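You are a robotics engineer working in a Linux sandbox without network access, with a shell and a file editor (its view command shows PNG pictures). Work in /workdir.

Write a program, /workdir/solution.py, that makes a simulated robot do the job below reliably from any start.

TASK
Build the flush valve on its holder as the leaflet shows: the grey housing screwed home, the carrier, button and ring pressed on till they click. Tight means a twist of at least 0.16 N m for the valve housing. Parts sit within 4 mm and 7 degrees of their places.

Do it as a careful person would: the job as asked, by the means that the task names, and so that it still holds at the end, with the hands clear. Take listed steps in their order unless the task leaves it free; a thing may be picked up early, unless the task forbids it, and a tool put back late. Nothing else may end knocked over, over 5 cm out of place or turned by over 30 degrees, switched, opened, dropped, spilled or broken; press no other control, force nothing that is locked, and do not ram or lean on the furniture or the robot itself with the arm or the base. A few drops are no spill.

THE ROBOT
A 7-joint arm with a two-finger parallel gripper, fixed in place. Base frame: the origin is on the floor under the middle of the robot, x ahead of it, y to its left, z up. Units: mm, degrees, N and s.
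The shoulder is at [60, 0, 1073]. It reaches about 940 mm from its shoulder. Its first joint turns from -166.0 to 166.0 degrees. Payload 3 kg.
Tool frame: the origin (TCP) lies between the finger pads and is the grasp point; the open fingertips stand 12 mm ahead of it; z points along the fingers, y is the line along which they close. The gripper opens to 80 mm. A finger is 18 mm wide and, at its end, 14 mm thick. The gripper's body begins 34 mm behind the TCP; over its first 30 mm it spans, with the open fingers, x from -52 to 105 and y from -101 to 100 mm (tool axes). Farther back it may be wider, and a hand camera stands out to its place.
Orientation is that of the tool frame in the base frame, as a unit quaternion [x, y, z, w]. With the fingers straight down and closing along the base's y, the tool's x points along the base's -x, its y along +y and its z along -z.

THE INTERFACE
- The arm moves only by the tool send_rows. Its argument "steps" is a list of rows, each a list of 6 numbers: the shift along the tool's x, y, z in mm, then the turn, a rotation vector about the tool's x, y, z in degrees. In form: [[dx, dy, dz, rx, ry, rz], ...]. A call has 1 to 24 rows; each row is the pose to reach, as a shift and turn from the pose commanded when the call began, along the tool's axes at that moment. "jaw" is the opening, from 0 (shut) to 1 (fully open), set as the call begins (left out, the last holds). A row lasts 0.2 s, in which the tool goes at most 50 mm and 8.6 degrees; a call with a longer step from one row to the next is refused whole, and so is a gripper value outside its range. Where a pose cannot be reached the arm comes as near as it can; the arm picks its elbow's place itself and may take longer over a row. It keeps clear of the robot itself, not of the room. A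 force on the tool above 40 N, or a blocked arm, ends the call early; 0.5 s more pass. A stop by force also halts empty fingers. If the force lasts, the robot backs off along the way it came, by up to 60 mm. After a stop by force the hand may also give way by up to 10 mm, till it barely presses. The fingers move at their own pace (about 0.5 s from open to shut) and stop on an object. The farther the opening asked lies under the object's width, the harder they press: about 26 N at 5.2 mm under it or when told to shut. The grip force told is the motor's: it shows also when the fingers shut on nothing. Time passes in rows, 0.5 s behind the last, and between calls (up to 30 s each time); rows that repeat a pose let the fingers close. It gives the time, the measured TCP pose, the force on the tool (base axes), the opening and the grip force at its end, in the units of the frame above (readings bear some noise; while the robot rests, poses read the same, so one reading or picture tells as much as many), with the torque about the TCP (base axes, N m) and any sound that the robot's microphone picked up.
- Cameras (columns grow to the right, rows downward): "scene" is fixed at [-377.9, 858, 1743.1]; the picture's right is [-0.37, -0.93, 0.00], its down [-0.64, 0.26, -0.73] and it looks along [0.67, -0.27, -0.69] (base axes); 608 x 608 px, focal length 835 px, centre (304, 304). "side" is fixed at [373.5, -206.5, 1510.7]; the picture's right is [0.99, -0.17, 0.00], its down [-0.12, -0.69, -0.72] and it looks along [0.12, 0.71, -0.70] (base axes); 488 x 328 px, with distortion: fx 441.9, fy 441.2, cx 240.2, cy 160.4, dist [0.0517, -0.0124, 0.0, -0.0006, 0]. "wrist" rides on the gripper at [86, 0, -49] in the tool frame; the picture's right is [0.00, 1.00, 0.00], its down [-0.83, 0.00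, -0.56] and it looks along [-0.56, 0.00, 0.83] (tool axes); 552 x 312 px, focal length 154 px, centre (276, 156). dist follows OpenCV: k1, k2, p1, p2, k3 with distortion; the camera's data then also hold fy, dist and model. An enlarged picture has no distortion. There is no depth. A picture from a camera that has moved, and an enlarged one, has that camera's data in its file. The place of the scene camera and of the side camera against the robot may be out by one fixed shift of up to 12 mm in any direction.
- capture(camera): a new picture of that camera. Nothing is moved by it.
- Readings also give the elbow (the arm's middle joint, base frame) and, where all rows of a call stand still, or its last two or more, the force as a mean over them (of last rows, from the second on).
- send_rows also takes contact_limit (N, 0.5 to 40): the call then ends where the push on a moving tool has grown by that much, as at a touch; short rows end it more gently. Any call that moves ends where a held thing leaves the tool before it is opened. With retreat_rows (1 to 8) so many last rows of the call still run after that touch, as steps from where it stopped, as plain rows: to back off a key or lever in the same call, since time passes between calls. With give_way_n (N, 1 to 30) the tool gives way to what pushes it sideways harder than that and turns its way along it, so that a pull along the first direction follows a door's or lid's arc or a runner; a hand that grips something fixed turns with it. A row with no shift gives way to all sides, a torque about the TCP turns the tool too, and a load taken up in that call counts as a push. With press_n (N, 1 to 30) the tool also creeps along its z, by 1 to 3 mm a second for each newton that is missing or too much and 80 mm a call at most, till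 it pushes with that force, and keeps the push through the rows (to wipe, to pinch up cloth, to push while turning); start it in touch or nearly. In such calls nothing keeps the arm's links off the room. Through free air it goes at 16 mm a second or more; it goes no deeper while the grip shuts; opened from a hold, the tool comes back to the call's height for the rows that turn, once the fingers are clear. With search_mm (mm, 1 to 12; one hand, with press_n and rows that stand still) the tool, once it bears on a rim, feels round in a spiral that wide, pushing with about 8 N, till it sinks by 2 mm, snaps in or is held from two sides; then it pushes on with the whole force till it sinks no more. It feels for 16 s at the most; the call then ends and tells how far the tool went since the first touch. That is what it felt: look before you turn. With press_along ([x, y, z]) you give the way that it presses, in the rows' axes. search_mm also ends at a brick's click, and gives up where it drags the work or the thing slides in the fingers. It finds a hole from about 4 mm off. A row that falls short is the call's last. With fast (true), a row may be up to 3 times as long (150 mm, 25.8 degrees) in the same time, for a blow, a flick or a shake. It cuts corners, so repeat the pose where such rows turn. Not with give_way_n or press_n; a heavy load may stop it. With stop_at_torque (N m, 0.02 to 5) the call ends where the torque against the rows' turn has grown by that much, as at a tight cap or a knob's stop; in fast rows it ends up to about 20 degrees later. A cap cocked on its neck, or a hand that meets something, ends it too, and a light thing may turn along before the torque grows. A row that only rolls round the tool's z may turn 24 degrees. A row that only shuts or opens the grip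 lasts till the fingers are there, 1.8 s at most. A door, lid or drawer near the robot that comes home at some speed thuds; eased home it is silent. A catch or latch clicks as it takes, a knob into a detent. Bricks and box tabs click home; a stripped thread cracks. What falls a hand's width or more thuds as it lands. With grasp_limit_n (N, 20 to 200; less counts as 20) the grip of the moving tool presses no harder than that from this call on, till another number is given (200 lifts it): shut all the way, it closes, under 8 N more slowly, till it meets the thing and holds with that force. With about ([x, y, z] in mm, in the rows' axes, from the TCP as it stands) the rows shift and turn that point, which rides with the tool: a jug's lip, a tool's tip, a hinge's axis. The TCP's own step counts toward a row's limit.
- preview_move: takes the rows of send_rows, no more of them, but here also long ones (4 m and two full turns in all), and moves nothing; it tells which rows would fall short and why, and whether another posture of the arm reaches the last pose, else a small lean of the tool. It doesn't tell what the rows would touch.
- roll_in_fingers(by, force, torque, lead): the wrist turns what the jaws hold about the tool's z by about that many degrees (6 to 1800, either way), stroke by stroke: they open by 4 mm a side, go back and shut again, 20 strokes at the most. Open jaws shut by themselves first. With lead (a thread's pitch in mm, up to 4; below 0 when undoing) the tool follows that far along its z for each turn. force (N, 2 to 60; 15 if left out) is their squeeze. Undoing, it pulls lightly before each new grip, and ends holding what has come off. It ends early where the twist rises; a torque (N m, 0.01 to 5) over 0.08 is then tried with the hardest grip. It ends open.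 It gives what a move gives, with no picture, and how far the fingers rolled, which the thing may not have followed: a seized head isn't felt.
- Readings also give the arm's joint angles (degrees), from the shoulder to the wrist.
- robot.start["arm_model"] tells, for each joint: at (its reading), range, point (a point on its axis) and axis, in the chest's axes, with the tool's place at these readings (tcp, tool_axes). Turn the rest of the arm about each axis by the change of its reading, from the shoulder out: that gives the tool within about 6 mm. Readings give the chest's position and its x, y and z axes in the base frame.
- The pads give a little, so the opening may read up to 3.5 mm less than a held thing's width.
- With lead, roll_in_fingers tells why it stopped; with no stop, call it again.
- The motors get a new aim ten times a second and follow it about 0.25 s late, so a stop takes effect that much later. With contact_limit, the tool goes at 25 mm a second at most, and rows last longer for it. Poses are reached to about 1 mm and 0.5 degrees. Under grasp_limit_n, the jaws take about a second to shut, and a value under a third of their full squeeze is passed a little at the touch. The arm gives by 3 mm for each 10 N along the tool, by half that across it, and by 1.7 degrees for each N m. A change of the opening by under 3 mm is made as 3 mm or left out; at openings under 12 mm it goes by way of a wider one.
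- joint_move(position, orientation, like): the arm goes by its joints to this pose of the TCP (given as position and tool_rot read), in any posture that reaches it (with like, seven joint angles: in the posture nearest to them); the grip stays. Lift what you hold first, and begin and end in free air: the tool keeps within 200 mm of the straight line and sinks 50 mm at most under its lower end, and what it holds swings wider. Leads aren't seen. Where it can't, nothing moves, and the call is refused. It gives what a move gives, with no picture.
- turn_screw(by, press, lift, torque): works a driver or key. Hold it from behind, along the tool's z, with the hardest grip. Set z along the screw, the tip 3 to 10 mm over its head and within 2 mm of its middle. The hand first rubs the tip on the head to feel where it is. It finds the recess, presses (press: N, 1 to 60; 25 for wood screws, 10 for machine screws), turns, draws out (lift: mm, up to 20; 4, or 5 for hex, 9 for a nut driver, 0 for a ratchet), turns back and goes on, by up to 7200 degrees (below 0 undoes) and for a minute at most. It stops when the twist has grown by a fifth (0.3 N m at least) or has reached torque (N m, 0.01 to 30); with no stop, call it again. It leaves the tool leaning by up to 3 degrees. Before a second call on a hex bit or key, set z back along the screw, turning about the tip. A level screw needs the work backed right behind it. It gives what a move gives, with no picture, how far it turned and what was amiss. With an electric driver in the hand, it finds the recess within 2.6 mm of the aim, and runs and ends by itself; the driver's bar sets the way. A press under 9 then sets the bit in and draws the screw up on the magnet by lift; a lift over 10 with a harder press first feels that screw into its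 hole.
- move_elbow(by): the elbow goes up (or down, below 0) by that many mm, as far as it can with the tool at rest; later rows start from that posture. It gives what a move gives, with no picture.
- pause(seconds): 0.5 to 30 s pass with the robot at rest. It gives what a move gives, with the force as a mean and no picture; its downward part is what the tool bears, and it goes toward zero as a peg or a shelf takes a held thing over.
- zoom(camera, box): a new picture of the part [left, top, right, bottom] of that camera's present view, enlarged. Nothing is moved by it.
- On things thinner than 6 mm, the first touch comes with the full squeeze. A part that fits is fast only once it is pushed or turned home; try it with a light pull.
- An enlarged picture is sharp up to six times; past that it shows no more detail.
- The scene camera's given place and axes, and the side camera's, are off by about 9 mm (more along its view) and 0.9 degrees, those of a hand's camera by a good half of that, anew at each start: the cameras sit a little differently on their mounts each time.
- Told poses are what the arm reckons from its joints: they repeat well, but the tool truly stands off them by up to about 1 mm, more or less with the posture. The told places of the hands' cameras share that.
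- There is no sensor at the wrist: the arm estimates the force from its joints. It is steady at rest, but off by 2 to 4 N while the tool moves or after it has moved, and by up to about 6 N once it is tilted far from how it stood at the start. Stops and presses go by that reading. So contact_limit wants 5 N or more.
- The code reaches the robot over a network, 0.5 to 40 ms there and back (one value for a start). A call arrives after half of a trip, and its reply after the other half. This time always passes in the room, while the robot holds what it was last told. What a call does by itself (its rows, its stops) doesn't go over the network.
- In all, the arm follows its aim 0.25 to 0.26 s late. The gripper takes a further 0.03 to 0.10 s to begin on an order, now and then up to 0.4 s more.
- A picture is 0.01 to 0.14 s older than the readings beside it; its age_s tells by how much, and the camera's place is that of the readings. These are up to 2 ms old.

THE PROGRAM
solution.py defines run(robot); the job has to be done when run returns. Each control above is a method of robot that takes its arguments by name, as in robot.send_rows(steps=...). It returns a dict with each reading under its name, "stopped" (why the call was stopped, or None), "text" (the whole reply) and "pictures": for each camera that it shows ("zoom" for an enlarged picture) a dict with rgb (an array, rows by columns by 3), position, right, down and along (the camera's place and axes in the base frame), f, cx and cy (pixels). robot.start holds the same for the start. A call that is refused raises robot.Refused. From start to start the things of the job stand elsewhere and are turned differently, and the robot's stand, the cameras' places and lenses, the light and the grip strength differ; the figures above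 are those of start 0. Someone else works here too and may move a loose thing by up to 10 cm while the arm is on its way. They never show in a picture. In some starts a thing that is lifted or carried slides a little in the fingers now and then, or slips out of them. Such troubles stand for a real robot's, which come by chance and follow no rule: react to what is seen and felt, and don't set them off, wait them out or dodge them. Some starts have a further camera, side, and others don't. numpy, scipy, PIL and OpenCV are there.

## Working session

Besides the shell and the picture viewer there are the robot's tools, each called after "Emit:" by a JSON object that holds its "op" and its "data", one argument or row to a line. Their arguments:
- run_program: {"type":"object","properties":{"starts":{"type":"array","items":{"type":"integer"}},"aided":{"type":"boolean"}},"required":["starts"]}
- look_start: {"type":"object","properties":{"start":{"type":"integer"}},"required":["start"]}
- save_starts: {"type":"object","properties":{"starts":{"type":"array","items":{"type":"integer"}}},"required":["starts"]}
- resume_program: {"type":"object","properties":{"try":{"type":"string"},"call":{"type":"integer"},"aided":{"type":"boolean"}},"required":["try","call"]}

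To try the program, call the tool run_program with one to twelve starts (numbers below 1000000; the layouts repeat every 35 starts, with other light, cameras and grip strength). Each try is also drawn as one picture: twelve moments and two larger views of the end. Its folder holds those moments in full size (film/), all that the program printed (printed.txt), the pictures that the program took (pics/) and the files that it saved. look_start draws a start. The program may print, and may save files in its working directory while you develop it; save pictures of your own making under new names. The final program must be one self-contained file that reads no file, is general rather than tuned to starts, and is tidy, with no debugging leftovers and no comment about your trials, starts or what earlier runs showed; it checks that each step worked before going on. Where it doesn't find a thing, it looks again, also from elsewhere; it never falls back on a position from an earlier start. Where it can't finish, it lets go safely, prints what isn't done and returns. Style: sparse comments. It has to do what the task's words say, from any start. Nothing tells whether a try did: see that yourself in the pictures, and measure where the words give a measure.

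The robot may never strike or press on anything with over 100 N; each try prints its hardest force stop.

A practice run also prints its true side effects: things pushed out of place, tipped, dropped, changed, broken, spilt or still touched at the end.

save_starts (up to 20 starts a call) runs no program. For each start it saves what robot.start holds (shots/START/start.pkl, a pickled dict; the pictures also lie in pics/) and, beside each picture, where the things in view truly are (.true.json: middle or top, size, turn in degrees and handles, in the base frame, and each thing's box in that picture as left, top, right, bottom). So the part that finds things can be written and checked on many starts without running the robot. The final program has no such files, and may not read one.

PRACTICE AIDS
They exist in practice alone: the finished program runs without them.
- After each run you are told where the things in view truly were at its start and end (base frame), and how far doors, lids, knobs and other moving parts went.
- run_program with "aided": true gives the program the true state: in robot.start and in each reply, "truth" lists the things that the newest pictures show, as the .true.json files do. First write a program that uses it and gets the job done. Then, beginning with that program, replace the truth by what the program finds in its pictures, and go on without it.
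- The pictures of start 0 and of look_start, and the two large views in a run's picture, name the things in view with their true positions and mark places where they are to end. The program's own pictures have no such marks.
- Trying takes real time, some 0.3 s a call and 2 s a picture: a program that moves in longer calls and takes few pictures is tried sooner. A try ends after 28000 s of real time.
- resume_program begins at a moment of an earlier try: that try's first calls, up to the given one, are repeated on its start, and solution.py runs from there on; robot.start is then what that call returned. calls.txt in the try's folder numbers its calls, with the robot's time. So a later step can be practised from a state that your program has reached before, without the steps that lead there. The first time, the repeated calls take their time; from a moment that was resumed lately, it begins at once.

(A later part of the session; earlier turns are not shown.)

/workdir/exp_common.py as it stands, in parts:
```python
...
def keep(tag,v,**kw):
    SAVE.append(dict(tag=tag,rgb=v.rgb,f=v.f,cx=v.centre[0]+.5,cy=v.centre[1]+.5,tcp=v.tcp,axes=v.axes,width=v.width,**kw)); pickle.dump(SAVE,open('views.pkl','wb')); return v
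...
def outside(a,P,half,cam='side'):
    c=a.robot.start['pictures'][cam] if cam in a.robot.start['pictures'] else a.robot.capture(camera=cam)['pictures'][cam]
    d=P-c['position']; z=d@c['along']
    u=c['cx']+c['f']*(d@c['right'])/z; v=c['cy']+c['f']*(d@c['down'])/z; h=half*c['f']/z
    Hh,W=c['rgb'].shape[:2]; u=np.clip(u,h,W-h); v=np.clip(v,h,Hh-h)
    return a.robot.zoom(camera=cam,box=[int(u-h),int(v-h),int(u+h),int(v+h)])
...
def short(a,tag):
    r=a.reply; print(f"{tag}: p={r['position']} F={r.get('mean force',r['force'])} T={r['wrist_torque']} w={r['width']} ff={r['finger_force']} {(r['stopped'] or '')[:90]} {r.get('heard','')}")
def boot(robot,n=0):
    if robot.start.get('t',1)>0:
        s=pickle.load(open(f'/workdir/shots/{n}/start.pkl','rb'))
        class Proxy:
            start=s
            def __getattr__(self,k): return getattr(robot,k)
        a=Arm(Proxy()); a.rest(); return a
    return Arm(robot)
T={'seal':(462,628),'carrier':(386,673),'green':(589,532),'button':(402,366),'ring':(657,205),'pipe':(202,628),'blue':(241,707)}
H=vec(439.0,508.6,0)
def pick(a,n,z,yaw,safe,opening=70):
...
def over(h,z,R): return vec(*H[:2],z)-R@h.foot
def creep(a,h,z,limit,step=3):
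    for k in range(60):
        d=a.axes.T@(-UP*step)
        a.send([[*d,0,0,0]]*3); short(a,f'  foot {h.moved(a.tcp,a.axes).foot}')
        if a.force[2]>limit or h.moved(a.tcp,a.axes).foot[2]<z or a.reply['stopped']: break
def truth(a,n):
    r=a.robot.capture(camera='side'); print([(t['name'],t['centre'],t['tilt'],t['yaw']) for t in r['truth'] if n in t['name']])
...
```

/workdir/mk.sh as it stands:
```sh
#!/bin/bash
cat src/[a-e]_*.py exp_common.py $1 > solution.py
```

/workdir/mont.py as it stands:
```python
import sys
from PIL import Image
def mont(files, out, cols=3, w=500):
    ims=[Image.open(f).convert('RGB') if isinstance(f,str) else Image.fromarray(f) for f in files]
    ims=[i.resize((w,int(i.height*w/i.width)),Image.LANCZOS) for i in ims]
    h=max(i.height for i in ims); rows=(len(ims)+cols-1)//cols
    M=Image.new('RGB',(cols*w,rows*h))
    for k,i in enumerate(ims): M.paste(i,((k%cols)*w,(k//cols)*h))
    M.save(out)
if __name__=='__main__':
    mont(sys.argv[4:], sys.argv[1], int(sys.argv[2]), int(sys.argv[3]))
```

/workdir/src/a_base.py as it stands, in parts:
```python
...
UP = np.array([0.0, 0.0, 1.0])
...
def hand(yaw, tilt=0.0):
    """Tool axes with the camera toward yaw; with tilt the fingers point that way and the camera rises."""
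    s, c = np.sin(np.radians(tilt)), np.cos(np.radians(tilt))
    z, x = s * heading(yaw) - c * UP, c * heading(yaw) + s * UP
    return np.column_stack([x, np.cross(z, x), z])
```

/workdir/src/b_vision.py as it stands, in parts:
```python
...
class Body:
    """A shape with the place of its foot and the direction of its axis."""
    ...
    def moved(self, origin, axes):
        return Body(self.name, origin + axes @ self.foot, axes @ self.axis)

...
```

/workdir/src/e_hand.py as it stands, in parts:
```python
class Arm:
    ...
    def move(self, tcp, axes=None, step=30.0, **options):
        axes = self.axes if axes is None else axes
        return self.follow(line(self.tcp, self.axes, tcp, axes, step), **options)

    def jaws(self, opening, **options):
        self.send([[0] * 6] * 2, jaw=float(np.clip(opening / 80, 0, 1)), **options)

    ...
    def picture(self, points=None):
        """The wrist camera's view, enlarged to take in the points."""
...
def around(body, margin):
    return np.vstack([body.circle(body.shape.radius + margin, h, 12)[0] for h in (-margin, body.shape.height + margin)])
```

Emit:
{"op": "resume_program", "data": {
  "try": "runs/012_start0",
  "call": 253,
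  "aided": true
}}

```text
start 0: the program ran to its end; ended at 366 s after 57 calls; force stops 0; side effects: fv pipe is still touched; picture: runs/013_start0/film.png
truly, at the start (base frame, mm): valve seal middle [462.0, 628.0, 744.0], turned 140.0 degrees; overflow pipe middle [202.0, 628.0, 815.0], turned 20.0 degrees; large float middle [241.0, 707.0, 760.0], turned -53.0 degrees; small float middle [589.0, 532.0, 753.0], turned 47.0 degrees; valve housing middle [729.0, 275.0, 769.0], turned 79.0 degrees; button carrier middle [386.0, 673.0, 757.0], turned -96.0 degrees; half flush button middle [402.0, 366.0, 749.0], turned -144.0 degrees; full flush ring middle [657.0, 205.0, 746.0], turned 154.0 degrees
truly, at the end (base frame, mm): valve seal middle [438.0, 509.0, 786.0], turned 140.0 degrees; overflow pipe middle [438.0, 509.0, 865.0], turned -1.0 degrees; large float middle [439.0, 509.0, 814.0], turned -66.0 degrees; small float middle [438.0, 509.0, 883.0], turned 49.0 degrees; valve housing middle [438.0, 509.0, 820.0], turned 68.0 degrees; button carrier middle [387.0, 687.0, 757.0], turned -96.0 degrees; half flush button middle [402.0, 366.0, 749.0], turned -144.0 degrees; full flush ring middle [657.0, 205.0, 746.0], turned 154.0 degrees; flush valve leaflet middle [633.0, 755.0, 873.0], turned -60.0 degrees
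589.0, 532.1, 1008.9] F=[-1.6, 0.5, 0.5] T=[-0.18, -0.19, 0.14] w=39.7 ff=26.3  
held [ 7.46 -0.24 35.22] [-0.02  0.   -1.  ] 0.7385927672162899 0.8205128205128205
over: p=[442.9, 514.6, 981.9] F=[-1.0, 0.5, 1.9] T=[-0.14, -0.14, 0.18] w=39.7 ff=26.2  
down: p=[443.9, 514.5, 921.6] F=[-3.0, 0.2, 1.2] T=[-0.15, -0.33, 0.35] w=39.7 ff=25.7  
open: p=[443.9, 514.5, 921.7] F=[-2.75, 0.14, 1.05] T=[-0.07, -0.28, 0.41] w=59.7 ff=0.1  
[('large float', [439.0, 509.0, 814.0], 0, -66.0), ('small float', [438.0, 509.0, 883.0], 0, 49.0)]
at carrier: p=[385.2, 672.5, 761.6] F=[-0.5, 1.7, 1.2] T=[-0.14, 0.02, 0.24] w=69.7 ff=0.1  
shut: p=[385.2, 672.5, 761.5] F=[-0.5, 1.62, 1.24] T=[-0.14, 0.02, 0.24] w=50.2 ff=26.2  
lifted: p=[386.5, 673.2, 1010.0] F=[-1.6, 0.6, 0.7] T=[-0.17, -0.09, 0.26] w=0.0 ff=14.4 stopped in row 9: the held thing left the tool; the commanded pose is now the measured one thud
held [-0.81  0.82 21.47] [-0.  0. -1.] 0.18127116927678957 0.4
over: p=[439.3, 507.5, 969.0] F=[-1.6, 0.7, 2.9] T=[-0.21, -0.19, 0.18] w=0.0 ff=19.2  
  foot [439.05 508.43 944.13]: p=[439.2, 507.3, 965.6] F=[-1.17, 0.33, 2.46] T=[-0.05, -0.23, 0.23] w=0.0 ff=19.8  
  foot [439.15 508.53 942.13]: p=[439.3, 507.4, 963.6] F=[-1.41, -0.24, 2.36] T=[-0.03, -0.17, 0.32] w=0.0 ff=19.0  
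  foot [439.25 508.63 939.53]: p=[439.4, 507.5, 961.0] F=[-0.82, 0.65, 0.48] T=[-0.14, -0.06, 0.28] w=0.0 ff=19.4  
  foot [439.25 508.73 937.13]: p=[439.4, 507.6, 958.6] F=[-1.84, 0.21, -1.23] T=[-0.12, -0.22, 0.21] w=0.0 ff=19.4  
  foot [439.45 508.83 934.43]: p=[439.6, 507.7, 955.9] F=[-1.06, 0.92, 0.73] T=[-0.22, -0.18, 0.18] w=0.0 ff=19.4  
  foot [439.45 508.93 932.03]: p=[439.6, 507.8, 953.5] F=[-0.52, 1.03, 1.7] T=[-0.14, -0.08, 0.24] w=0.0 ff=19.3  
  foot [439.55 508.63 930.43]: p=[439.7, 507.5, 951.9] F=[-0.4, 0.95, 3.38] T=[-0.21, -0.01, 0.17] w=0.0 ff=19.7  
  foot [439.99 509.05 930.33]: p=[440.1, 507.9, 951.8] F=[0.08, 0.54, 5.67] T=[-0.15, 0.02, 0.21] w=0.0 ff=19.6  
  foot [439.95 508.92 930.34]: p=[440.0, 507.7, 951.8] F=[-1.01, 0.67, 11.33] T=[-0.23, 0.02, 0.13] w=0.0 ff=18.8  
  foot [439.85 508.92 930.24]: p=[439.9, 507.7, 951.7] F=[-2.11, -0.72, 15.48] T=[-0.21, 0.01, 0.14] w=0.0 ff=19.1  
  foot [440.03 509.16 930.14]: p=[440.1, 507.9, 951.6] F=[-2.72, -1.75, 20.72] T=[-0.23, 0.02, 0.14] w=0.0 ff=19.2  
  foot [440.23 509.86 930.04]: p=[440.2, 508.6, 951.5] F=[-2.77, -2.87, 24.17] T=[-0.18, -0.03, 0.21] w=0.0 ff=19.2  
[('button carrier', [387.0, 687.0, 757.0], 0, -96.0)]
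```

```bash
cd /workdir && cat runs/013_start0/printed.txt | head -20; cat runs/013_start0/calls.txt | sed -n 250,310p | cut -c1-150; cat showv.py; python3 showv.py runs/013_start0
```

```text
top: p=[439.1, 508.5, 1050.1] F=[-1.5, 0.3, 0.5] T=[-0.07, -0.09, 0.28] w=75.0 ff=0.0  
[ 55.3  15.9  -2.2 100.5   0.6  63.6   3. ]
pipe top [439.21 508.83 940.26] 0.9906542056074766
at green: p=[592.8, 537.2, 776.3] F=[0.1, 1.3, 0.7] T=[-0.19, 0.06, 0.17] w=70.0 ff=0.0  
shut: p=[591.6, 536.7, 776.1] F=[-0.1, 1.17, 1.08] T=[-0.22, -0.02, 0.23] w=39.8 ff=25.9 stopped in row 1: the arm was blocked (forearm on something outside); the commanded pose i 
lifted: p=[589.0, 532.1, 1008.9] F=[-1.6, 0.5, 0.5] T=[-0.18, -0.19, 0.14] w=39.7 ff=26.3  
held [ 7.46 -0.24 35.22] [-0.02  0.   -1.  ] 0.7385927672162899 0.8205128205128205
over: p=[442.9, 514.6, 981.9] F=[-1.0, 0.5, 1.9] T=[-0.14, -0.14, 0.18] w=39.7 ff=26.2  
down: p=[443.9, 514.5, 921.6] F=[-3.0, 0.2, 1.2] T=[-0.15, -0.33, 0.35] w=39.7 ff=25.7  
open: p=[443.9, 514.5, 921.7] F=[-2.75, 0.14, 1.05] T=[-0.07, -0.28, 0.41] w=59.7 ff=0.1  
[('large float', [439.0, 509.0, 814.0], 0, -66.0), ('small float', [438.0, 509.0, 883.0], 0, 49.0)]
at carrier: p=[385.2, 672.5, 761.6] F=[-0.5, 1.7, 1.2] T=[-0.14, 0.02, 0.24] w=69.7 ff=0.1  
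shut: p=[385.2, 672.5, 761.5] F=[-0.5, 1.62, 1.24] T=[-0.14, 0.02, 0.24] w=50.2 ff=26.2  
lifted: p=[386.5, 673.2, 1010.0] F=[-1.6, 0.6, 0.7] T=[-0.17, -0.09, 0.26] w=0.0 ff=14.4 stopped in row 9: the held thing left the tool; the commanded pose is now the measured one thud
held [-0.81  0.82 21.47] [-0.  0. -1.] 0.18127116927678957 0.4
over: p=[439.3, 507.5, 969.0] F=[-1.6, 0.7, 2.9] T=[-0.21, -0.19, 0.18] w=0.0 ff=19.2  
  foot [439.05 508.43 944.13]: p=[439.2, 507.3, 965.6] F=[-1.17, 0.33, 2.46] T=[-0.05, -0.23, 0.23] w=0.0 ff=19.8  
  foot [439.15 508.53 942.13]: p=[439.3, 507.4, 963.6] F=[-1.41, -0.24, 2.36] T=[-0.03, -0.17, 0.32] w=0.0 ff=19.0  
  foot [439.25 508.63 939.53]: p=[439.4, 507.5, 961.0] F=[-0.82, 0.65, 0.48] T=[-0.14, -0.06, 0.28] w=0.0 ff=19.4  
  foot [439.25 508.73 937.13]: p=[439.4, 507.6, 958.6] F=[-1.84, 0.21, -1.23] T=[-0.12, -0.22, 0.21] w=0.0 ff=19.4  
250 302.9 s capture
251 304.1 s send_rows
252 305.2 s send_rows
253 306.4 s send_rows
254 307.4 s pause
255 308.7 s send_rows
256 310.6 s send_rows
257 313.1 s joint_move
258 314.2 s send_rows
259 315.3 s pause
260 315.3 s zoom
261 318.1 s send_rows
262 319.1 s pause
263 319.1 s zoom
264 320.1 s send_rows
265 323.0 s send_rows
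266 324.9 s send_rows
267 325.0 s zoom
268 326.4 s send_rows
269 327.2 s send_rows
270 327.9 s send_rows
271 327.9 s zoom
272 330.6 s send_rows
273 330.6 s zoom
274 332.2 s send_rows
275 333.1 s send_rows
276 333.1 s zoom
277 336.7 s send_rows
278 337.8 s send_rows
279 339.0 s send_rows
280 339.0 s capture
281 339.0 s zoom
282 339.8 s send_rows
283 341.5 s send_rows
284 343.5 s send_rows
285 343.5 s zoom
286 344.8 s send_rows
287 345.6 s send_rows
288 346.7 s send_rows
289 346.8 s zoom
290 349.2 s send_rows
291 349.3 s zoom
292 351.0 s send_rows
293 351.8 s send_rows
294 351.8 s zoom
295 351.9 s zoom
296 353.0 s send_rows
297 354.1 s send_rows
298 355.3 s send_rows
299 356.4 s send_rows
300 357.6 s send_rows
301 358.7 s send_rows
302 359.9 s send_rows
303 361.0 s send_rows
304 362.1 s send_rows
305 363.3 s send_rows
306 364.4 s send_rows
307 365.6 s send_rows
308 365.6 s capture
309 365.6 s zoom
310 365.7 s zoom
import pickle,sys
from mont import mont
o=pickle.load(open(sys.argv[1]+'/views.pkl','rb'))
if len(sys.argv)>2: o=[v for v in o if any(k in v['tag'] for k in sys.argv[2:])]
print([v['tag'] for v in o])
mont([v['rgb'] for v in o],'v/a.png',4 if len(o)>6 else 3,480 if len(o)>6 else 552)
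['pipe_top', 'pipe_top', 'green_pre', 'green_shut', 'green_held', 'g_over', 'g_on', 'carrier_pre', 'carrier_shut', 'carrier_held', 'c_over', 'c_down']
```

View /workdir/v/a.png

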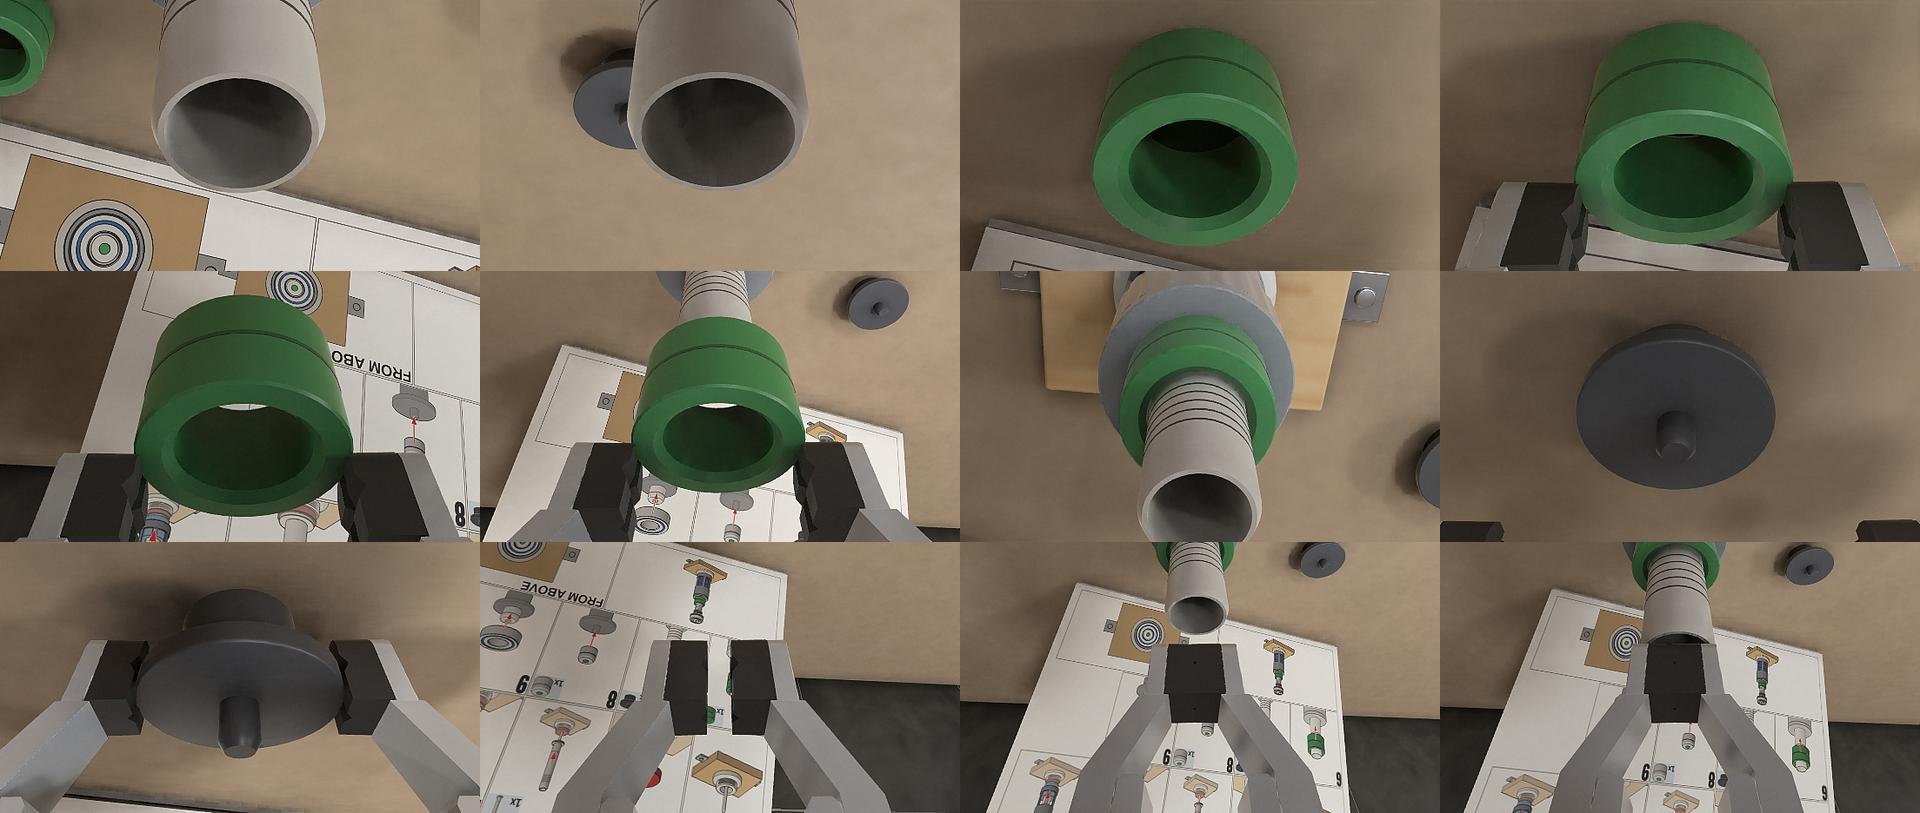

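```bash
cd /workdir && cat > exp9.py <<'EOF'
def press(a,h,name,limit=24):
    for k in range(22):
        creep(a,h,2000,25,2.0)
        if a.force[2]>limit or a.reply['stopped']: break
    truth(a,name); keep(name+'_down',a.picture(around(h.moved(a.tcp,a.axes),8))); outside(a,H+UP*930,60)
def run(robot):
    a=boot(robot); a.mount[:]=[-6,-.66,6.7,-.42,.04,.32]
    T['carrier']=(387.6,687); H[:2]=439.2,508.8
    R=hand(-130)
    h=pick(a,'carrier',762,-130,1010)
    a.move(over(h,960,R),R); a.move(over(h,946,R),R); short(a,'over'); keep('c_over',a.picture(around(h.moved(a.tcp,a.axes),8))); outside(a,H+UP*950,60)
    press(a,h,'carrier')
    a.jaws(70); short(a,'open'); a.move(a.tcp+UP*45,R); truth(a,'carrier'); keep('c_on',a.picture(around(Body('carrier',[*H[:2],924]),8)))
    h=pick(a,'button',754,-130,1010)
    a.move(over(h,975,R),R); a.move(over(h,964,R),R); short(a,'over'); keep('b_over',a.picture(around(h.moved(a.tcp,a.axes),8))); outside(a,H+UP*950,60)
    press(a,h,'button')
    a.jaws(50); short(a,'open'); a.move(a.tcp+UP*45,R); truth(a,'button'); keep('b_on',a.picture(around(Body('carrier',[*H[:2],924]),8)))
    h=pick(a,'ring',753.5,-130,1010)
    a.move(over(h,980,R),R); a.move(over(h,970,R),R); short(a,'over'); keep('r_over',a.picture(around(h.moved(a.tcp,a.axes),8))); outside(a,H+UP*950,60)
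    press(a,h,'ring')
    a.jaws(70); short(a,'open'); a.move(a.tcp+UP*45,R); truth(a,'ring'); keep('r_on',a.picture(around(Body('carrier',[*H[:2],924]),8)))
EOF
./mk.sh exp9.py
```

```text
(no output)
```

Emit:
{"op": "resume_program", "data": {
  "try": "runs/013_start0",
  "call": 291,
  "aided": true
}}

```text
start 0: the program ran to its end; ended at 454 s after 112 calls; force stops 1, the hardest at 40 N; side effects: none; picture: runs/014_start0/film.png
truly, at the start (base frame, mm): valve seal middle [462.0, 628.0, 744.0], turned 140.0 degrees; overflow pipe middle [202.0, 628.0, 815.0], turned 20.0 degrees; large float middle [241.0, 707.0, 760.0], turned -53.0 degrees; small float middle [589.0, 532.0, 753.0], turned 47.0 degrees; valve housing middle [729.0, 275.0, 769.0], turned 79.0 degrees; button carrier middle [386.0, 673.0, 757.0], turned -96.0 degrees; half flush button middle [402.0, 366.0, 749.0], turned -144.0 degrees; full flush ring middle [657.0, 205.0, 746.0], turned 154.0 degrees
truly, at the end (base frame, mm): valve seal middle [438.0, 509.0, 786.0], turned 140.0 degrees; overflow pipe middle [439.0, 509.0, 865.0], turned 0.0 degrees; large float middle [439.0, 509.0, 814.0], turned -65.0 degrees; small float middle [439.0, 509.0, 883.0], turned 49.0 degrees; valve housing middle [438.0, 509.0, 820.0], turned 68.0 degrees; button carrier middle [439.0, 509.0, 941.0], turned -93.0 degrees; half flush button middle [439.0, 509.0, 956.0], turned -140.0 degrees; full flush ring middle [439.0, 509.0, 954.0], turned 155.0 degrees; flush valve leaflet middle [633.0, 755.0, 873.0], turned -60.0 degrees
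0.2] w=49.2 ff=26.4  
held [-0.55  1.33 12.91] [-0.01  0.   -1.  ] 0.697333510394706 0.6785714285714286
over: p=[438.8, 507.3, 982.8] F=[-1.7, 1.0, 1.7] T=[-0.17, -0.16, 0.15] w=49.2 ff=25.7  
  foot [438.21 508.21 967.68]: p=[438.9, 507.0, 980.6] F=[-2.07, 0.05, 1.93] T=[-0.13, -0.29, 0.12] w=49.2 ff=25.4  
  foot [438.31 508.41 965.48]: p=[439.0, 507.2, 978.4] F=[-1.34, 0.35, 1.52] T=[-0.12, -0.09, 0.22] w=49.2 ff=26.1  
  foot [438.21 508.21 963.98]: p=[438.9, 507.0, 976.9] F=[-1.49, -0.62, 0.54] T=[-0.01, -0.15, 0.28] w=49.2 ff=26.1  
  foot [438.41 508.31 961.88]: p=[439.1, 507.1, 974.8] F=[-1.67, 1.43, 2.92] T=[-0.21, -0.28, 0.3] w=49.2 ff=26.4  
  foot [438.41 508.51 959.68]: p=[439.1, 507.3, 972.6] F=[-1.81, 0.71, 1.41] T=[-0.17, -0.24, 0.19] w=49.2 ff=25.9  
  foot [438.31 508.41 957.78]: p=[439.0, 507.2, 970.7] F=[-1.6, 1.38, 1.7] T=[-0.14, -0.03, 0.13] w=49.2 ff=26.4  
  foot [438.51 508.51 955.58]: p=[439.2, 507.3, 968.5] F=[-1.87, 1.21, 1.38] T=[-0.11, -0.2, 0.18] w=49.2 ff=26.2  
  foot [438.51 508.71 953.38]: p=[439.2, 507.5, 966.3] F=[-0.84, 1.77, 0.17] T=[-0.19, -0.04, 0.13] w=49.2 ff=26.0  
  foot [438.61 508.71 951.38]: p=[439.3, 507.5, 964.3] F=[-1.36, 1.77, 0.23] T=[-0.2, -0.17, 0.29] w=49.2 ff=25.8  
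  foot [438.62 508.44 949.88]: p=[439.3, 507.2, 962.8] F=[-1.66, 1.86, 1.53] T=[-0.29, -0.14, 0.09] w=49.2 ff=25.7  
  foot [438.82 508.84 949.48]: p=[439.5, 507.6, 962.4] F=[-2.1, 1.36, 4.24] T=[-0.09, -0.25, 0.25] w=49.2 ff=25.8  
  foot [438.86 508.89 949.39]: p=[439.5, 507.6, 962.3] F=[-1.79, 1.61, 7.53] T=[-0.07, -0.24, 0.27] w=49.2 ff=25.9  
  foot [438.98 509.5  948.89]: p=[439.6, 508.2, 961.8] F=[-1.77, 1.69, 9.16] T=[-0.07, -0.21, 0.28] w=49.2 ff=26.1  
  foot [439.18 509.9  948.79]: p=[439.8, 508.6, 961.7] F=[-2.4, 1.32, 13.11] T=[-0.13, -0.17, 0.28] w=49.2 ff=26.0  
  foot [439.18 509.9  948.69]: p=[439.8, 508.6, 961.6] F=[-2.32, 1.78, 16.34] T=[-0.13, -0.14, 0.28] w=49.2 ff=26.7  
  foot [438.78 510.06 948.09]: p=[439.4, 508.7, 961.0] F=[-2.67, 0.72, 18.79] T=[0.07, -0.06, 0.27] w=49.2 ff=25.9  snap
  foot [438.78 510.16 947.99]: p=[439.4, 508.8, 960.9] F=[-2.79, -0.74, 22.29] T=[0.05, -0.04, 0.27] w=49.2 ff=25.9  
  foot [439.02 510.25 947.89]: p=[439.6, 508.9, 960.8] F=[-2.67, -1.1, 25.79] T=[0.01, -0.01, 0.29] w=49.2 ff=25.9  
[('full flush ring', [439.0, 509.0, 954.0], 0, 155.0)]
open: p=[439.8, 509.6, 960.3] F=[-1.63, 0.58, 0.88] T=[-0.1, -0.18, 0.37] w=70.3 ff=0.0  
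[('full flush ring', [439.0, 509.0, 954.0], 0, 155.0)]
```

```bash
cd /workdir && cat runs/014_start0/printed.txt | cut -c1-260 | head -60; python3 showv.py runs/014_start0; ls runs/014_start0/pics | tail -30
```

```text
at carrier: p=[387.0, 686.8, 761.8] F=[-1.4, 0.6, 0.5] T=[-0.05, -0.08, 0.33] w=70.2 ff=0.0  
shut: p=[386.9, 686.8, 761.5] F=[-1.34, 0.67, 0.51] T=[-0.05, -0.07, 0.33] w=50.2 ff=26.0  
lifted: p=[387.2, 686.0, 1010.3] F=[-0.6, 0.0, 0.1] T=[-0.06, -0.12, 0.19] w=50.2 ff=26.1  
held [-1.24 -0.68 21.5 ] [ 0.01  0.   -1.  ] 0.21029648596956896 0.5121951219512195
over: p=[438.7, 507.8, 968.0] F=[-1.0, 0.0, 1.3] T=[-0.16, -0.14, 0.3] w=50.2 ff=25.5  
  foot [439.96 508.63 943.71]: p=[438.6, 508.0, 965.2] F=[-0.72, 0.56, 1.91] T=[-0.17, -0.08, 0.28] w=50.2 ff=25.5  
  foot [439.86 508.43 942.01]: p=[438.5, 507.8, 963.5] F=[-1.99, -0.13, 0.35] T=[-0.01, -0.26, 0.15] w=50.2 ff=26.5  
  foot [439.96 508.53 940.21]: p=[438.6, 507.9, 961.7] F=[-2.23, 0.25, 0.67] T=[-0.1, -0.15, 0.19] w=50.2 ff=26.2  
  foot [440.07 508.59 940.11]: p=[438.7, 508.0, 961.6] F=[-2.57, -0.19, 3.69] T=[-0.16, -0.16, 0.19] w=50.2 ff=26.0  
  foot [440.4  509.25 939.81]: p=[439.0, 508.6, 961.3] F=[-2.84, -1.0, 6.68] T=[-0.15, -0.25, 0.22] w=50.2 ff=26.0  
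  foot [440.69 509.35 939.01]: p=[439.3, 508.8, 960.5] F=[-1.78, -0.15, 10.11] T=[-0.17, -0.06, 0.17] w=50.2 ff=26.2  
  foot [440.73 509.57 938.61]: p=[439.3, 509.0, 960.1] F=[-0.35, -1.35, 12.07] T=[-0.11, -0.04, 0.17] w=50.2 ff=26.7  
  foot [440.66 510.13 936.51]: p=[439.3, 509.5, 958.0] F=[0.15, 1.41, 12.44] T=[-0.09, -0.07, 0.14] w=50.3 ff=26.0  
  foot [439.83 508.48 930.4 ]: p=[438.5, 508.0, 951.9] F=[-0.91, 1.12, 6.4] T=[-0.3, -0.03, 0.17] w=50.2 ff=26.4  
  foot [439.77 508.8  929.4 ]: p=[438.4, 508.3, 950.9] F=[-1.56, 2.03, 7.59] T=[-0.29, -0.02, 0.14] w=50.2 ff=26.0  
  foot [439.89 509.25 929.31]: p=[438.5, 508.7, 950.8] F=[-2.03, 1.44, 10.52] T=[-0.29, -0.03, 0.14] w=50.2 ff=26.4  
  foot [439.81 509.11 929.21]: p=[438.4, 508.5, 950.7] F=[-2.37, 1.02, 13.93] T=[-0.16, -0.05, 0.2] w=50.2 ff=26.1  
  foot [440.37 509.59 929.02]: p=[438.9, 508.9, 950.5] F=[-2.27, 0.48, 16.37] T=[-0.24, -0.05, 0.19] w=50.2 ff=25.3  
  foot [440.57 509.89 928.92]: p=[439.1, 509.2, 950.4] F=[-3.03, -0.95, 20.05] T=[-0.2, 0.04, 0.19] w=50.2 ff=26.2  
  foot [440.75 509.82 928.82]: p=[439.2, 509.1, 950.3] F=[-2.95, -0.57, 23.37] T=[-0.17, 0.02, 0.19] w=50.2 ff=25.3  
  foot [440.85 509.93 928.72]: p=[439.3, 509.2, 950.2] F=[-5.17, -4.03, 27.51] T=[-0.16, -0.01, 0.22] w=50.2 ff=26.3  
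[('button carrier', [442.0, 513.0, 946.0], 14, -95.0)]
open: p=[439.7, 509.3, 949.4] F=[-1.3, -0.53, 1.79] T=[-0.04, -0.16, 0.18] w=70.2 ff=0.1  
[('button carrier', [440.0, 511.0, 946.0], 13, -95.0)]
at button: p=[402.0, 366.5, 754.5] F=[-0.9, 0.3, -0.2] T=[-0.11, -0.05, 0.24] w=70.2 ff=0.1  
shut: p=[402.0, 366.4, 754.4] F=[-0.83, -0.49, 0.25] T=[-0.06, -0.02, 0.31] w=22.3 ff=26.1  
lifted: p=[402.8, 365.3, 1009.7] F=[0.8, -0.5, 0.3] T=[0.03, 0.07, 0.15] w=22.3 ff=26.4  
held [-0.26 -0.15 14.26] [ 0. -0. -1.] 0.6482801834518481 0.796875
over: p=[438.6, 508.6, 978.4] F=[-1.6, 1.0, 0.0] T=[-0.24, -0.16, 0.17] w=22.3 ff=26.2  
  foot [439.05 508.7  962.94]: p=[438.7, 508.6, 977.2] F=[-1.1, 0.9, 2.09] T=[-0.16, -0.05, 0.16] w=22.3 ff=26.1  
  foot [439.36 509.04 962.74]: p=[439.0, 508.9, 977.0] F=[-1.3, 0.39, 5.07] T=[-0.11, -0.09, 0.18] w=22.3 ff=26.1  
  foot [439.61 509.06 962.55]: p=[439.2, 508.9, 976.8] F=[-1.58, 0.03, 9.07] T=[-0.01, -0.05, 0.23] w=22.3 ff=25.6  
  foot [439.84 509.38 962.35]: p=[439.4, 509.2, 976.6] F=[-0.5, 0.16, 10.37] T=[-0.06, -0.22, 0.19] w=22.3 ff=26.2  
  foot [440.13 509.7  961.55]: p=[439.7, 509.5, 975.8] F=[-2.08, -0.19, 12.73] T=[-0.01, -0.22, 0.14] w=22.3 ff=26.4  
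  foot [439.73 508.84 958.45]: p=[439.3, 508.7, 972.7] F=[-0.38, 0.47, 10.93] T=[-0.14, -0.18, 0.06] w=22.3 ff=26.3  
  foot [439.84 509.08 958.25]: p=[439.4, 508.9, 972.5] F=[-0.38, -0.03, 13.88] T=[-0.15, -0.17, 0.06] w=22.3 ff=26.2  
  foot [440.04 509.38 958.05]: p=[439.6, 509.2, 972.3] F=[-1.0, -0.79, 17.23] T=[-0.17, -0.16, 0.06] w=22.3 ff=26.3  
  foot [439.84 509.98 956.55]: p=[439.4, 509.8, 970.8] F=[-1.94, -1.39, 19.44] T=[-0.21, -0.11, 0.08] w=22.3 ff=26.1  
  foot [439.57 508.61 950.44]: p=[439.2, 508.5, 964.7] F=[-1.82, 0.18, 13.44] T=[-0.12, -0.03, 0.15] w=22.3 ff=26.1  snap
  foot [439.77 508.91 950.34]: p=[439.4, 508.8, 964.6] F=[-3.02, -1.37, 16.48] T=[-0.28, 0.0, 0.12] w=22.3 ff=26.4  
  foot [439.89 508.75 950.04]: p=[439.5, 508.6, 964.3] F=[-3.04, -1.54, 19.52] T=[-0.23, 0.02, 0.1] w=22.3 ff=25.6  
  foot [440.11 509.26 948.85]: p=[439.7, 509.1, 963.1] F=[-3.04, -1.76, 22.06] T=[-0.19, 0.08, 0.15] w=22.4 ff=26.3  
  foot [439.95 509.6  945.44]: p=[439.6, 509.5, 959.7] F=[-2.3, 1.8, 4.0] T=[-0.35, -0.08, 0.12] w=22.4 ff=25.5 stopped in row 2: the force on the tool passed its limit at 40 N (the readings are from af snap
[('button carrier', [439.0, 510.0, 941.0], 0, -93.0), ('half flush button', [439.0, 510.0, 957.0], 0, -140.0)]
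open: p=[439.6, 509.4, 959.7] F=[-1.45, 2.23, 2.79] T=[-0.32, -0.13, 0.15] w=50.4 ff=0.1  
[('button carrier', [439.0, 509.0, 941.0], 0, -93.0), ('half flush button', [439.0, 509.0, 956.0], 0, -140.0)]
at ring: p=[656.4, 204.9, 753.2] F=[-0.8, -0.3, 1.0] T=[0.01, -0.1, 0.19] w=70.4 ff=0.1  
shut: p=[656.4, 205.1, 753.2] F=[-0.57, -0.94, 1.11] T=[0.04, -0.1, 0.23] w=49.2 ff=25.8  
lifted: p=[657.1, 205.5, 1010.1] F=[-0.6, -0.7, 1.5] T=[0.04, 0.05, 0.2] w=49.2 ff=26.4  
held [-0.55  1.33 12.91] [-0.01  0.   -1.  ] 0.697333510394706 0.6785714285714286
over: p=[438.8, 507.3, 982.8] F=[-1.7, 1.0, 1.7] T=[-0.17, -0.16, 0.15] w=49.2 ff=25.7  
  foot [438.21 508.21 967.68]: p=[438.9, 507.0, 980.6] F=[-2.07, 0.05, 1.93] T=[-0.13, -0.29, 0.12] w=49.2 ff=25.4  
  foot [438.31 508.41 965.48]: p=[439.0, 507.2, 978.4] F=[-1.34, 0.35, 1.52] T=[-0.12, -0.09, 0.22] w=49.2 ff=26.1  
  foot [438.21 508.21 963.98]: p=[438.9, 507.0, 976.9] F=[-1.49, -0.62, 0.54] T=[-0.01, -0.15, 0.28] w=49.2 ff=26.1  
  foot [438.41 508.31 961.88]: p=[439.1, 507.1, 974.8] F=[-1.67, 1.43, 2.92] T=[-0.21, -0.28, 0.3] w=49.2 ff=26.4  
  foot [438.41 508.51 959.68]: p=[439.1, 507.3, 972.6] F=[-1.81, 0.71, 1.41] T=[-0.17, -0.24, 0.19] w=49.2 ff=25.9  
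  foot [438.31 508.41 957.78]: p=[439.0, 507.2, 970.7] F=[-1.6, 1.38, 1.7] T=[-0.14, -0.03, 0.13] w=49.2 ff=26.4  
  foot [438.51 508.51 955.58]: p=[439.2, 507.3, 968.5] F=[-1.87, 1.21, 1.38] T=[-0.11, -0.2, 0.18] w=49.2 ff=26.2  
  foot [438.51 508.71 953.38]: p=[439.2, 507.5, 966.3] F=[-0.84, 1.77, 0.17] T=[-0.19, -0.04, 0.13] w=49.2 ff=26.0  
  foot [438.61 508.71 951.38]: p=[439.3, 507.5, 964.3] F=[-1.36, 1.77, 0.23] T=[-0.2, -0.17, 0.29] w=49.2 ff=25.8  
['carrier_pre', 'carrier_shut', 'carrier_held', 'c_over', 'carrier_down', 'c_on', 'button_pre', 'button_shut', 'button_held', 'b_over', 'button_down', 'b_on', 'ring_pre', 'ring_shut', 'ring_held', 'r_over', 'ring_down', 'r_on']
411_side.json
411_side.png
412_zoom.json
412_zoom.png
413_zoom.json
413_zoom.png
416_side.json
416_side.png
417_zoom.json
417_zoom.png
421_zoom.json
421_zoom.png
426_zoom.json
426_zoom.png
428_zoom.json
428_zoom.png
431_zoom.json
431_zoom.png
432_zoom.json
432_zoom.png
452_side.json
452_side.png
453_zoom.json
453_zoom.png
454_zoom.json
454_zoom.png
457_side.json
457_side.png
458_zoom.json
458_zoom.png
```

View /workdir/v/a.png

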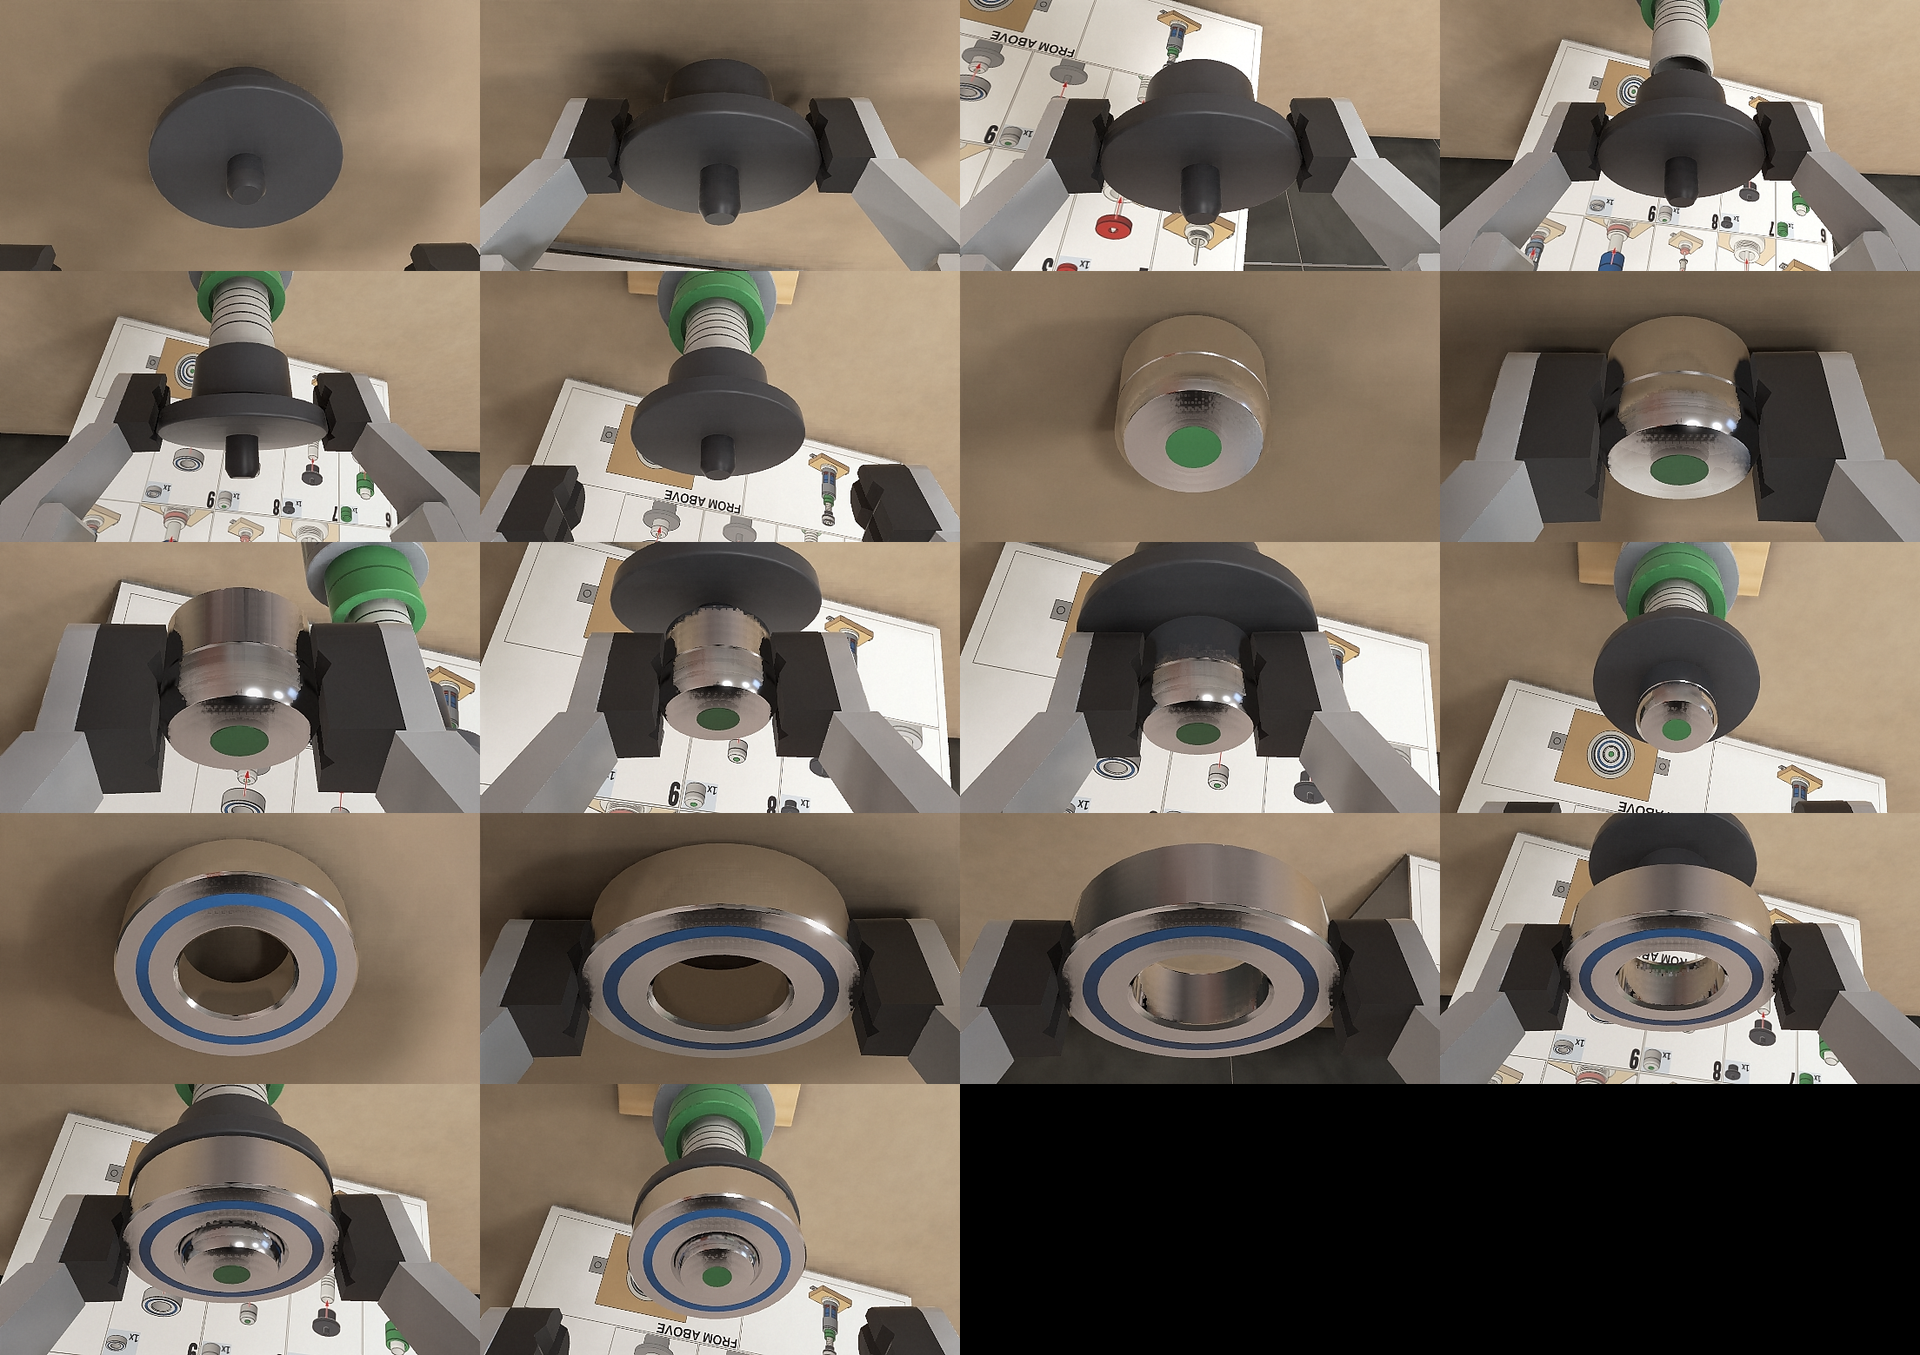

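```bash
cd /workdir && cat t_cal0.py; python3 - <<'EOF'
import pickle,json,glob,numpy as np
np.set_printoptions(precision=1,suppress=True,linewidth=200)
s=pickle.load(open('shots/0/start.pkl','rb')); print(s.keys()); print(s['arm_model'])
for n in range(20):
    s=pickle.load(open(f'shots/{n}/start.pkl','rb'))
    th={}
    for f in glob.glob(f'shots/{n}/pics/*.true.json'):
        for t in json.load(open(f))['things']: th[t['name']]=t
    P=np.array([t['centre'] for k,t in th.items() if 'leaflet' not in k]); d=P[:,:2]-[60,0]
    az=np.degrees(np.arctan2(d[:,1],d[:,0])); r=np.hypot(*d.T)
    L=[t for k,t in th.items() if 'leaflet' in k]
    p=np.array(s['position']); 
    print(n,'start',p,'az0 %.0f'%np.degrees(np.arctan2(p[1],p[0]-60)),'parts',len(P),'az %.0f..%.0f r %.0f..%.0f'%(az.min(),az.max(),r.min(),r.max()),'leaf',(L[0]['centre'],L[0]['yaw'],L[0]['size']) if L else None, np.array(s['pictures']['scene']['position']))
EOF
```

```text
import pickle, numpy as np
from scipy.optimize import least_squares
from lib0 import *
o=pickle.load(open('runs/004_start0/geo0.pkl','rb'))
tips=[(329,184),(252,173),(351,238),(302,281),(309,231),(355,103),(334,126),(335,240),(328,94),(295,214),(355,217)]
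seal={0:(438,269),2:(180,292),7:(422,189),9:(534,159),10:(306,296),11:(274,156)}
def proj(p,x,P):
    R=p['R']@CAM_R@Rot.from_rotvec(x[3:6],degrees=True).as_matrix(); C=p['tcp']+p['R']@(CAM_P+x[:3])
    d=R.T@(P-C); return A([p['cx']+p['f']*d[0]/d[2],p['cy']+p['f']*d[1]/d[2]])
def res(x):
    return np.concatenate([proj(o[i],x,x[6:9])-t for i,t in enumerate(tips)]+[proj(o[i],x,x[9:12])-t for i,t in seal.items()])
s=least_squares(res,np.r_[np.zeros(6),458,512,830,462,628,748]); print(s.x.round(2), s.fun.round(1))
dict_keys(['stopped', 'text', 't', 'position', 'tool_rot', 'force', 'wrist_torque', 'width', 'finger_force', 'joint angles', 'elbow', 'chest position', 'chest axes', 'pictures', 'arm_model'])
{'at': [69.44, -29.98, -0.08, 150.98, -0.08, 59.02, 69.42], 'range': [[-164.0, 164.0], [-99.0, 99.0], [-164.0, 164.0], [6.0, 174.0], [-164.0, 164.0], [-33.0, 179.0], [-209.0, 119.0]], 'point': [[60.0, 0.0, 0.0], [60.0, 0.0, 0.0], [4.5, -147.9, 273.7], [29.7, -81.0, 314.9], [160.6, 266.9, 187.9], [160.6, 266.9, 187.9], [191.6, 349.2, 80.9]], 'axis': [[0.0, 0.0, 1.0], [-0.9363, 0.3512, 0.0], [-0.1755, -0.4679, 0.8662], [-0.9359, 0.3524, 0.0007], [0.3017, 0.8024, -0.515], [-0.9361, 0.3517, -0.0006], [0.0004, -0.0004, -1.0]], 'slides': [False, False, False, False, False, False, False], 'tcp': [191.7, 349.2, -19.1], 'tool_axes': [[-1.0, 0.0002, -0.0004], [0.0002, 1.0, -0.0004], [0.0004, -0.0004, -1.0]]}
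0 start [ 191.7  349.4 1053.8] az0 69 parts 8 az 19..77 r 501..750 leaf None [-377.9  858.  1743.1]
1 start [ 454.3  213.4 1019.6] az0 28 parts 8 az 28..68 r 523..775 leaf None [  63.7  835.2 1580.3]
2 start [ -10.1  388.2 1054.7] az0 100 parts 8 az 34..86 r 454..791 leaf None [ 333.4 -126.9 1482.2]
3 start [ 385.8  155.8 1014.9] az0 26 parts 8 az 27..62 r 612..842 leaf None [-339.   434.4 1696.1]
4 start [ 386.1  174.3 1123.1] az0 28 parts 8 az 37..92 r 440..842 leaf None [-335.1  910.3 1382.1]
5 start [ 365.9 -139.8 1119.5] az0 -25 parts 8 az -31..26 r 576..770 leaf None [ 431.2 -587.1 1477.3]
6 start [ 486.3  245.  1015.8] az0 30 parts 8 az 36..80 r 478..837 leaf None [-484.6  533.  1382.4]
7 start [ 392.3  121.  1079.9] az0 20 parts 8 az 31..83 r 438..886 leaf None [-772.9 -120.  1810.2]
8 start [ 232.6  375.  1047.8] az0 65 parts 8 az 5..62 r 399..766 leaf None [ 648.4 -340.1 1562.6]
9 start [ 137.   477.  1045.3] az0 81 parts 8 az 22..85 r 413..795 leaf None [ 432.3 -135.3 1502.8]
10 start [  36.2  508.2 1026.7] az0 93 parts 8 az 31..93 r 396..778 leaf None [ 447.4 -272.8 1367.1]
11 start [ 467.8  128.6 1050.9] az0 18 parts 8 az 15..78 r 472..753 leaf None [-303.5  634.1 1366.9]
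12 start [ 403.   -11.2 1111. ] az0 -2 parts 8 az 26..66 r 547..853 leaf None [-218.1  687.3 1465.6]
13 start [-103.4  493.4 1063.5] az0 108 parts 8 az 29..85 r 436..761 leaf None [ 477.8 -241.6 1368.3]
14 start [ 365.5   93.1 1075.9] az0 17 parts 8 az 15..73 r 464..746 leaf None [ 791.9  -70.1 1479.6]
15 start [ 404.4  364.3 1033.6] az0 47 parts 8 az 25..77 r 554..804 leaf None [-126.6  921.7 1441.7]
16 start [  70.3  519.8 1016.3] az0 89 parts 8 az 24..77 r 442..836 leaf None [ 592.3  -33.7 1582.9]
17 start [ 210.1  434.2 1068.1] az0 71 parts 8 az 22..81 r 388..707 leaf None [ 587.7  -81.  1615.3]
18 start [ 457.4 -167.1 1027. ] az0 -23 parts 8 az -12..41 r 499..872 leaf None [ 307.2  676.7 1544. ]
19 start [   3.9  512.7 1018.8] az0 96 parts 8 az 23..95 r 403..749 leaf None [-155.8  797.5 1620. ]
```

```bash
cd /workdir && python3 mont.py v/a.png 4 480 $(for i in 0 1 2 3 4 5 6 7 8 9 10 11 12 13 14 15 16 17 18 19; do ls shots/$i/pics/*wrist.png; done)
```

```text
(no output)
```

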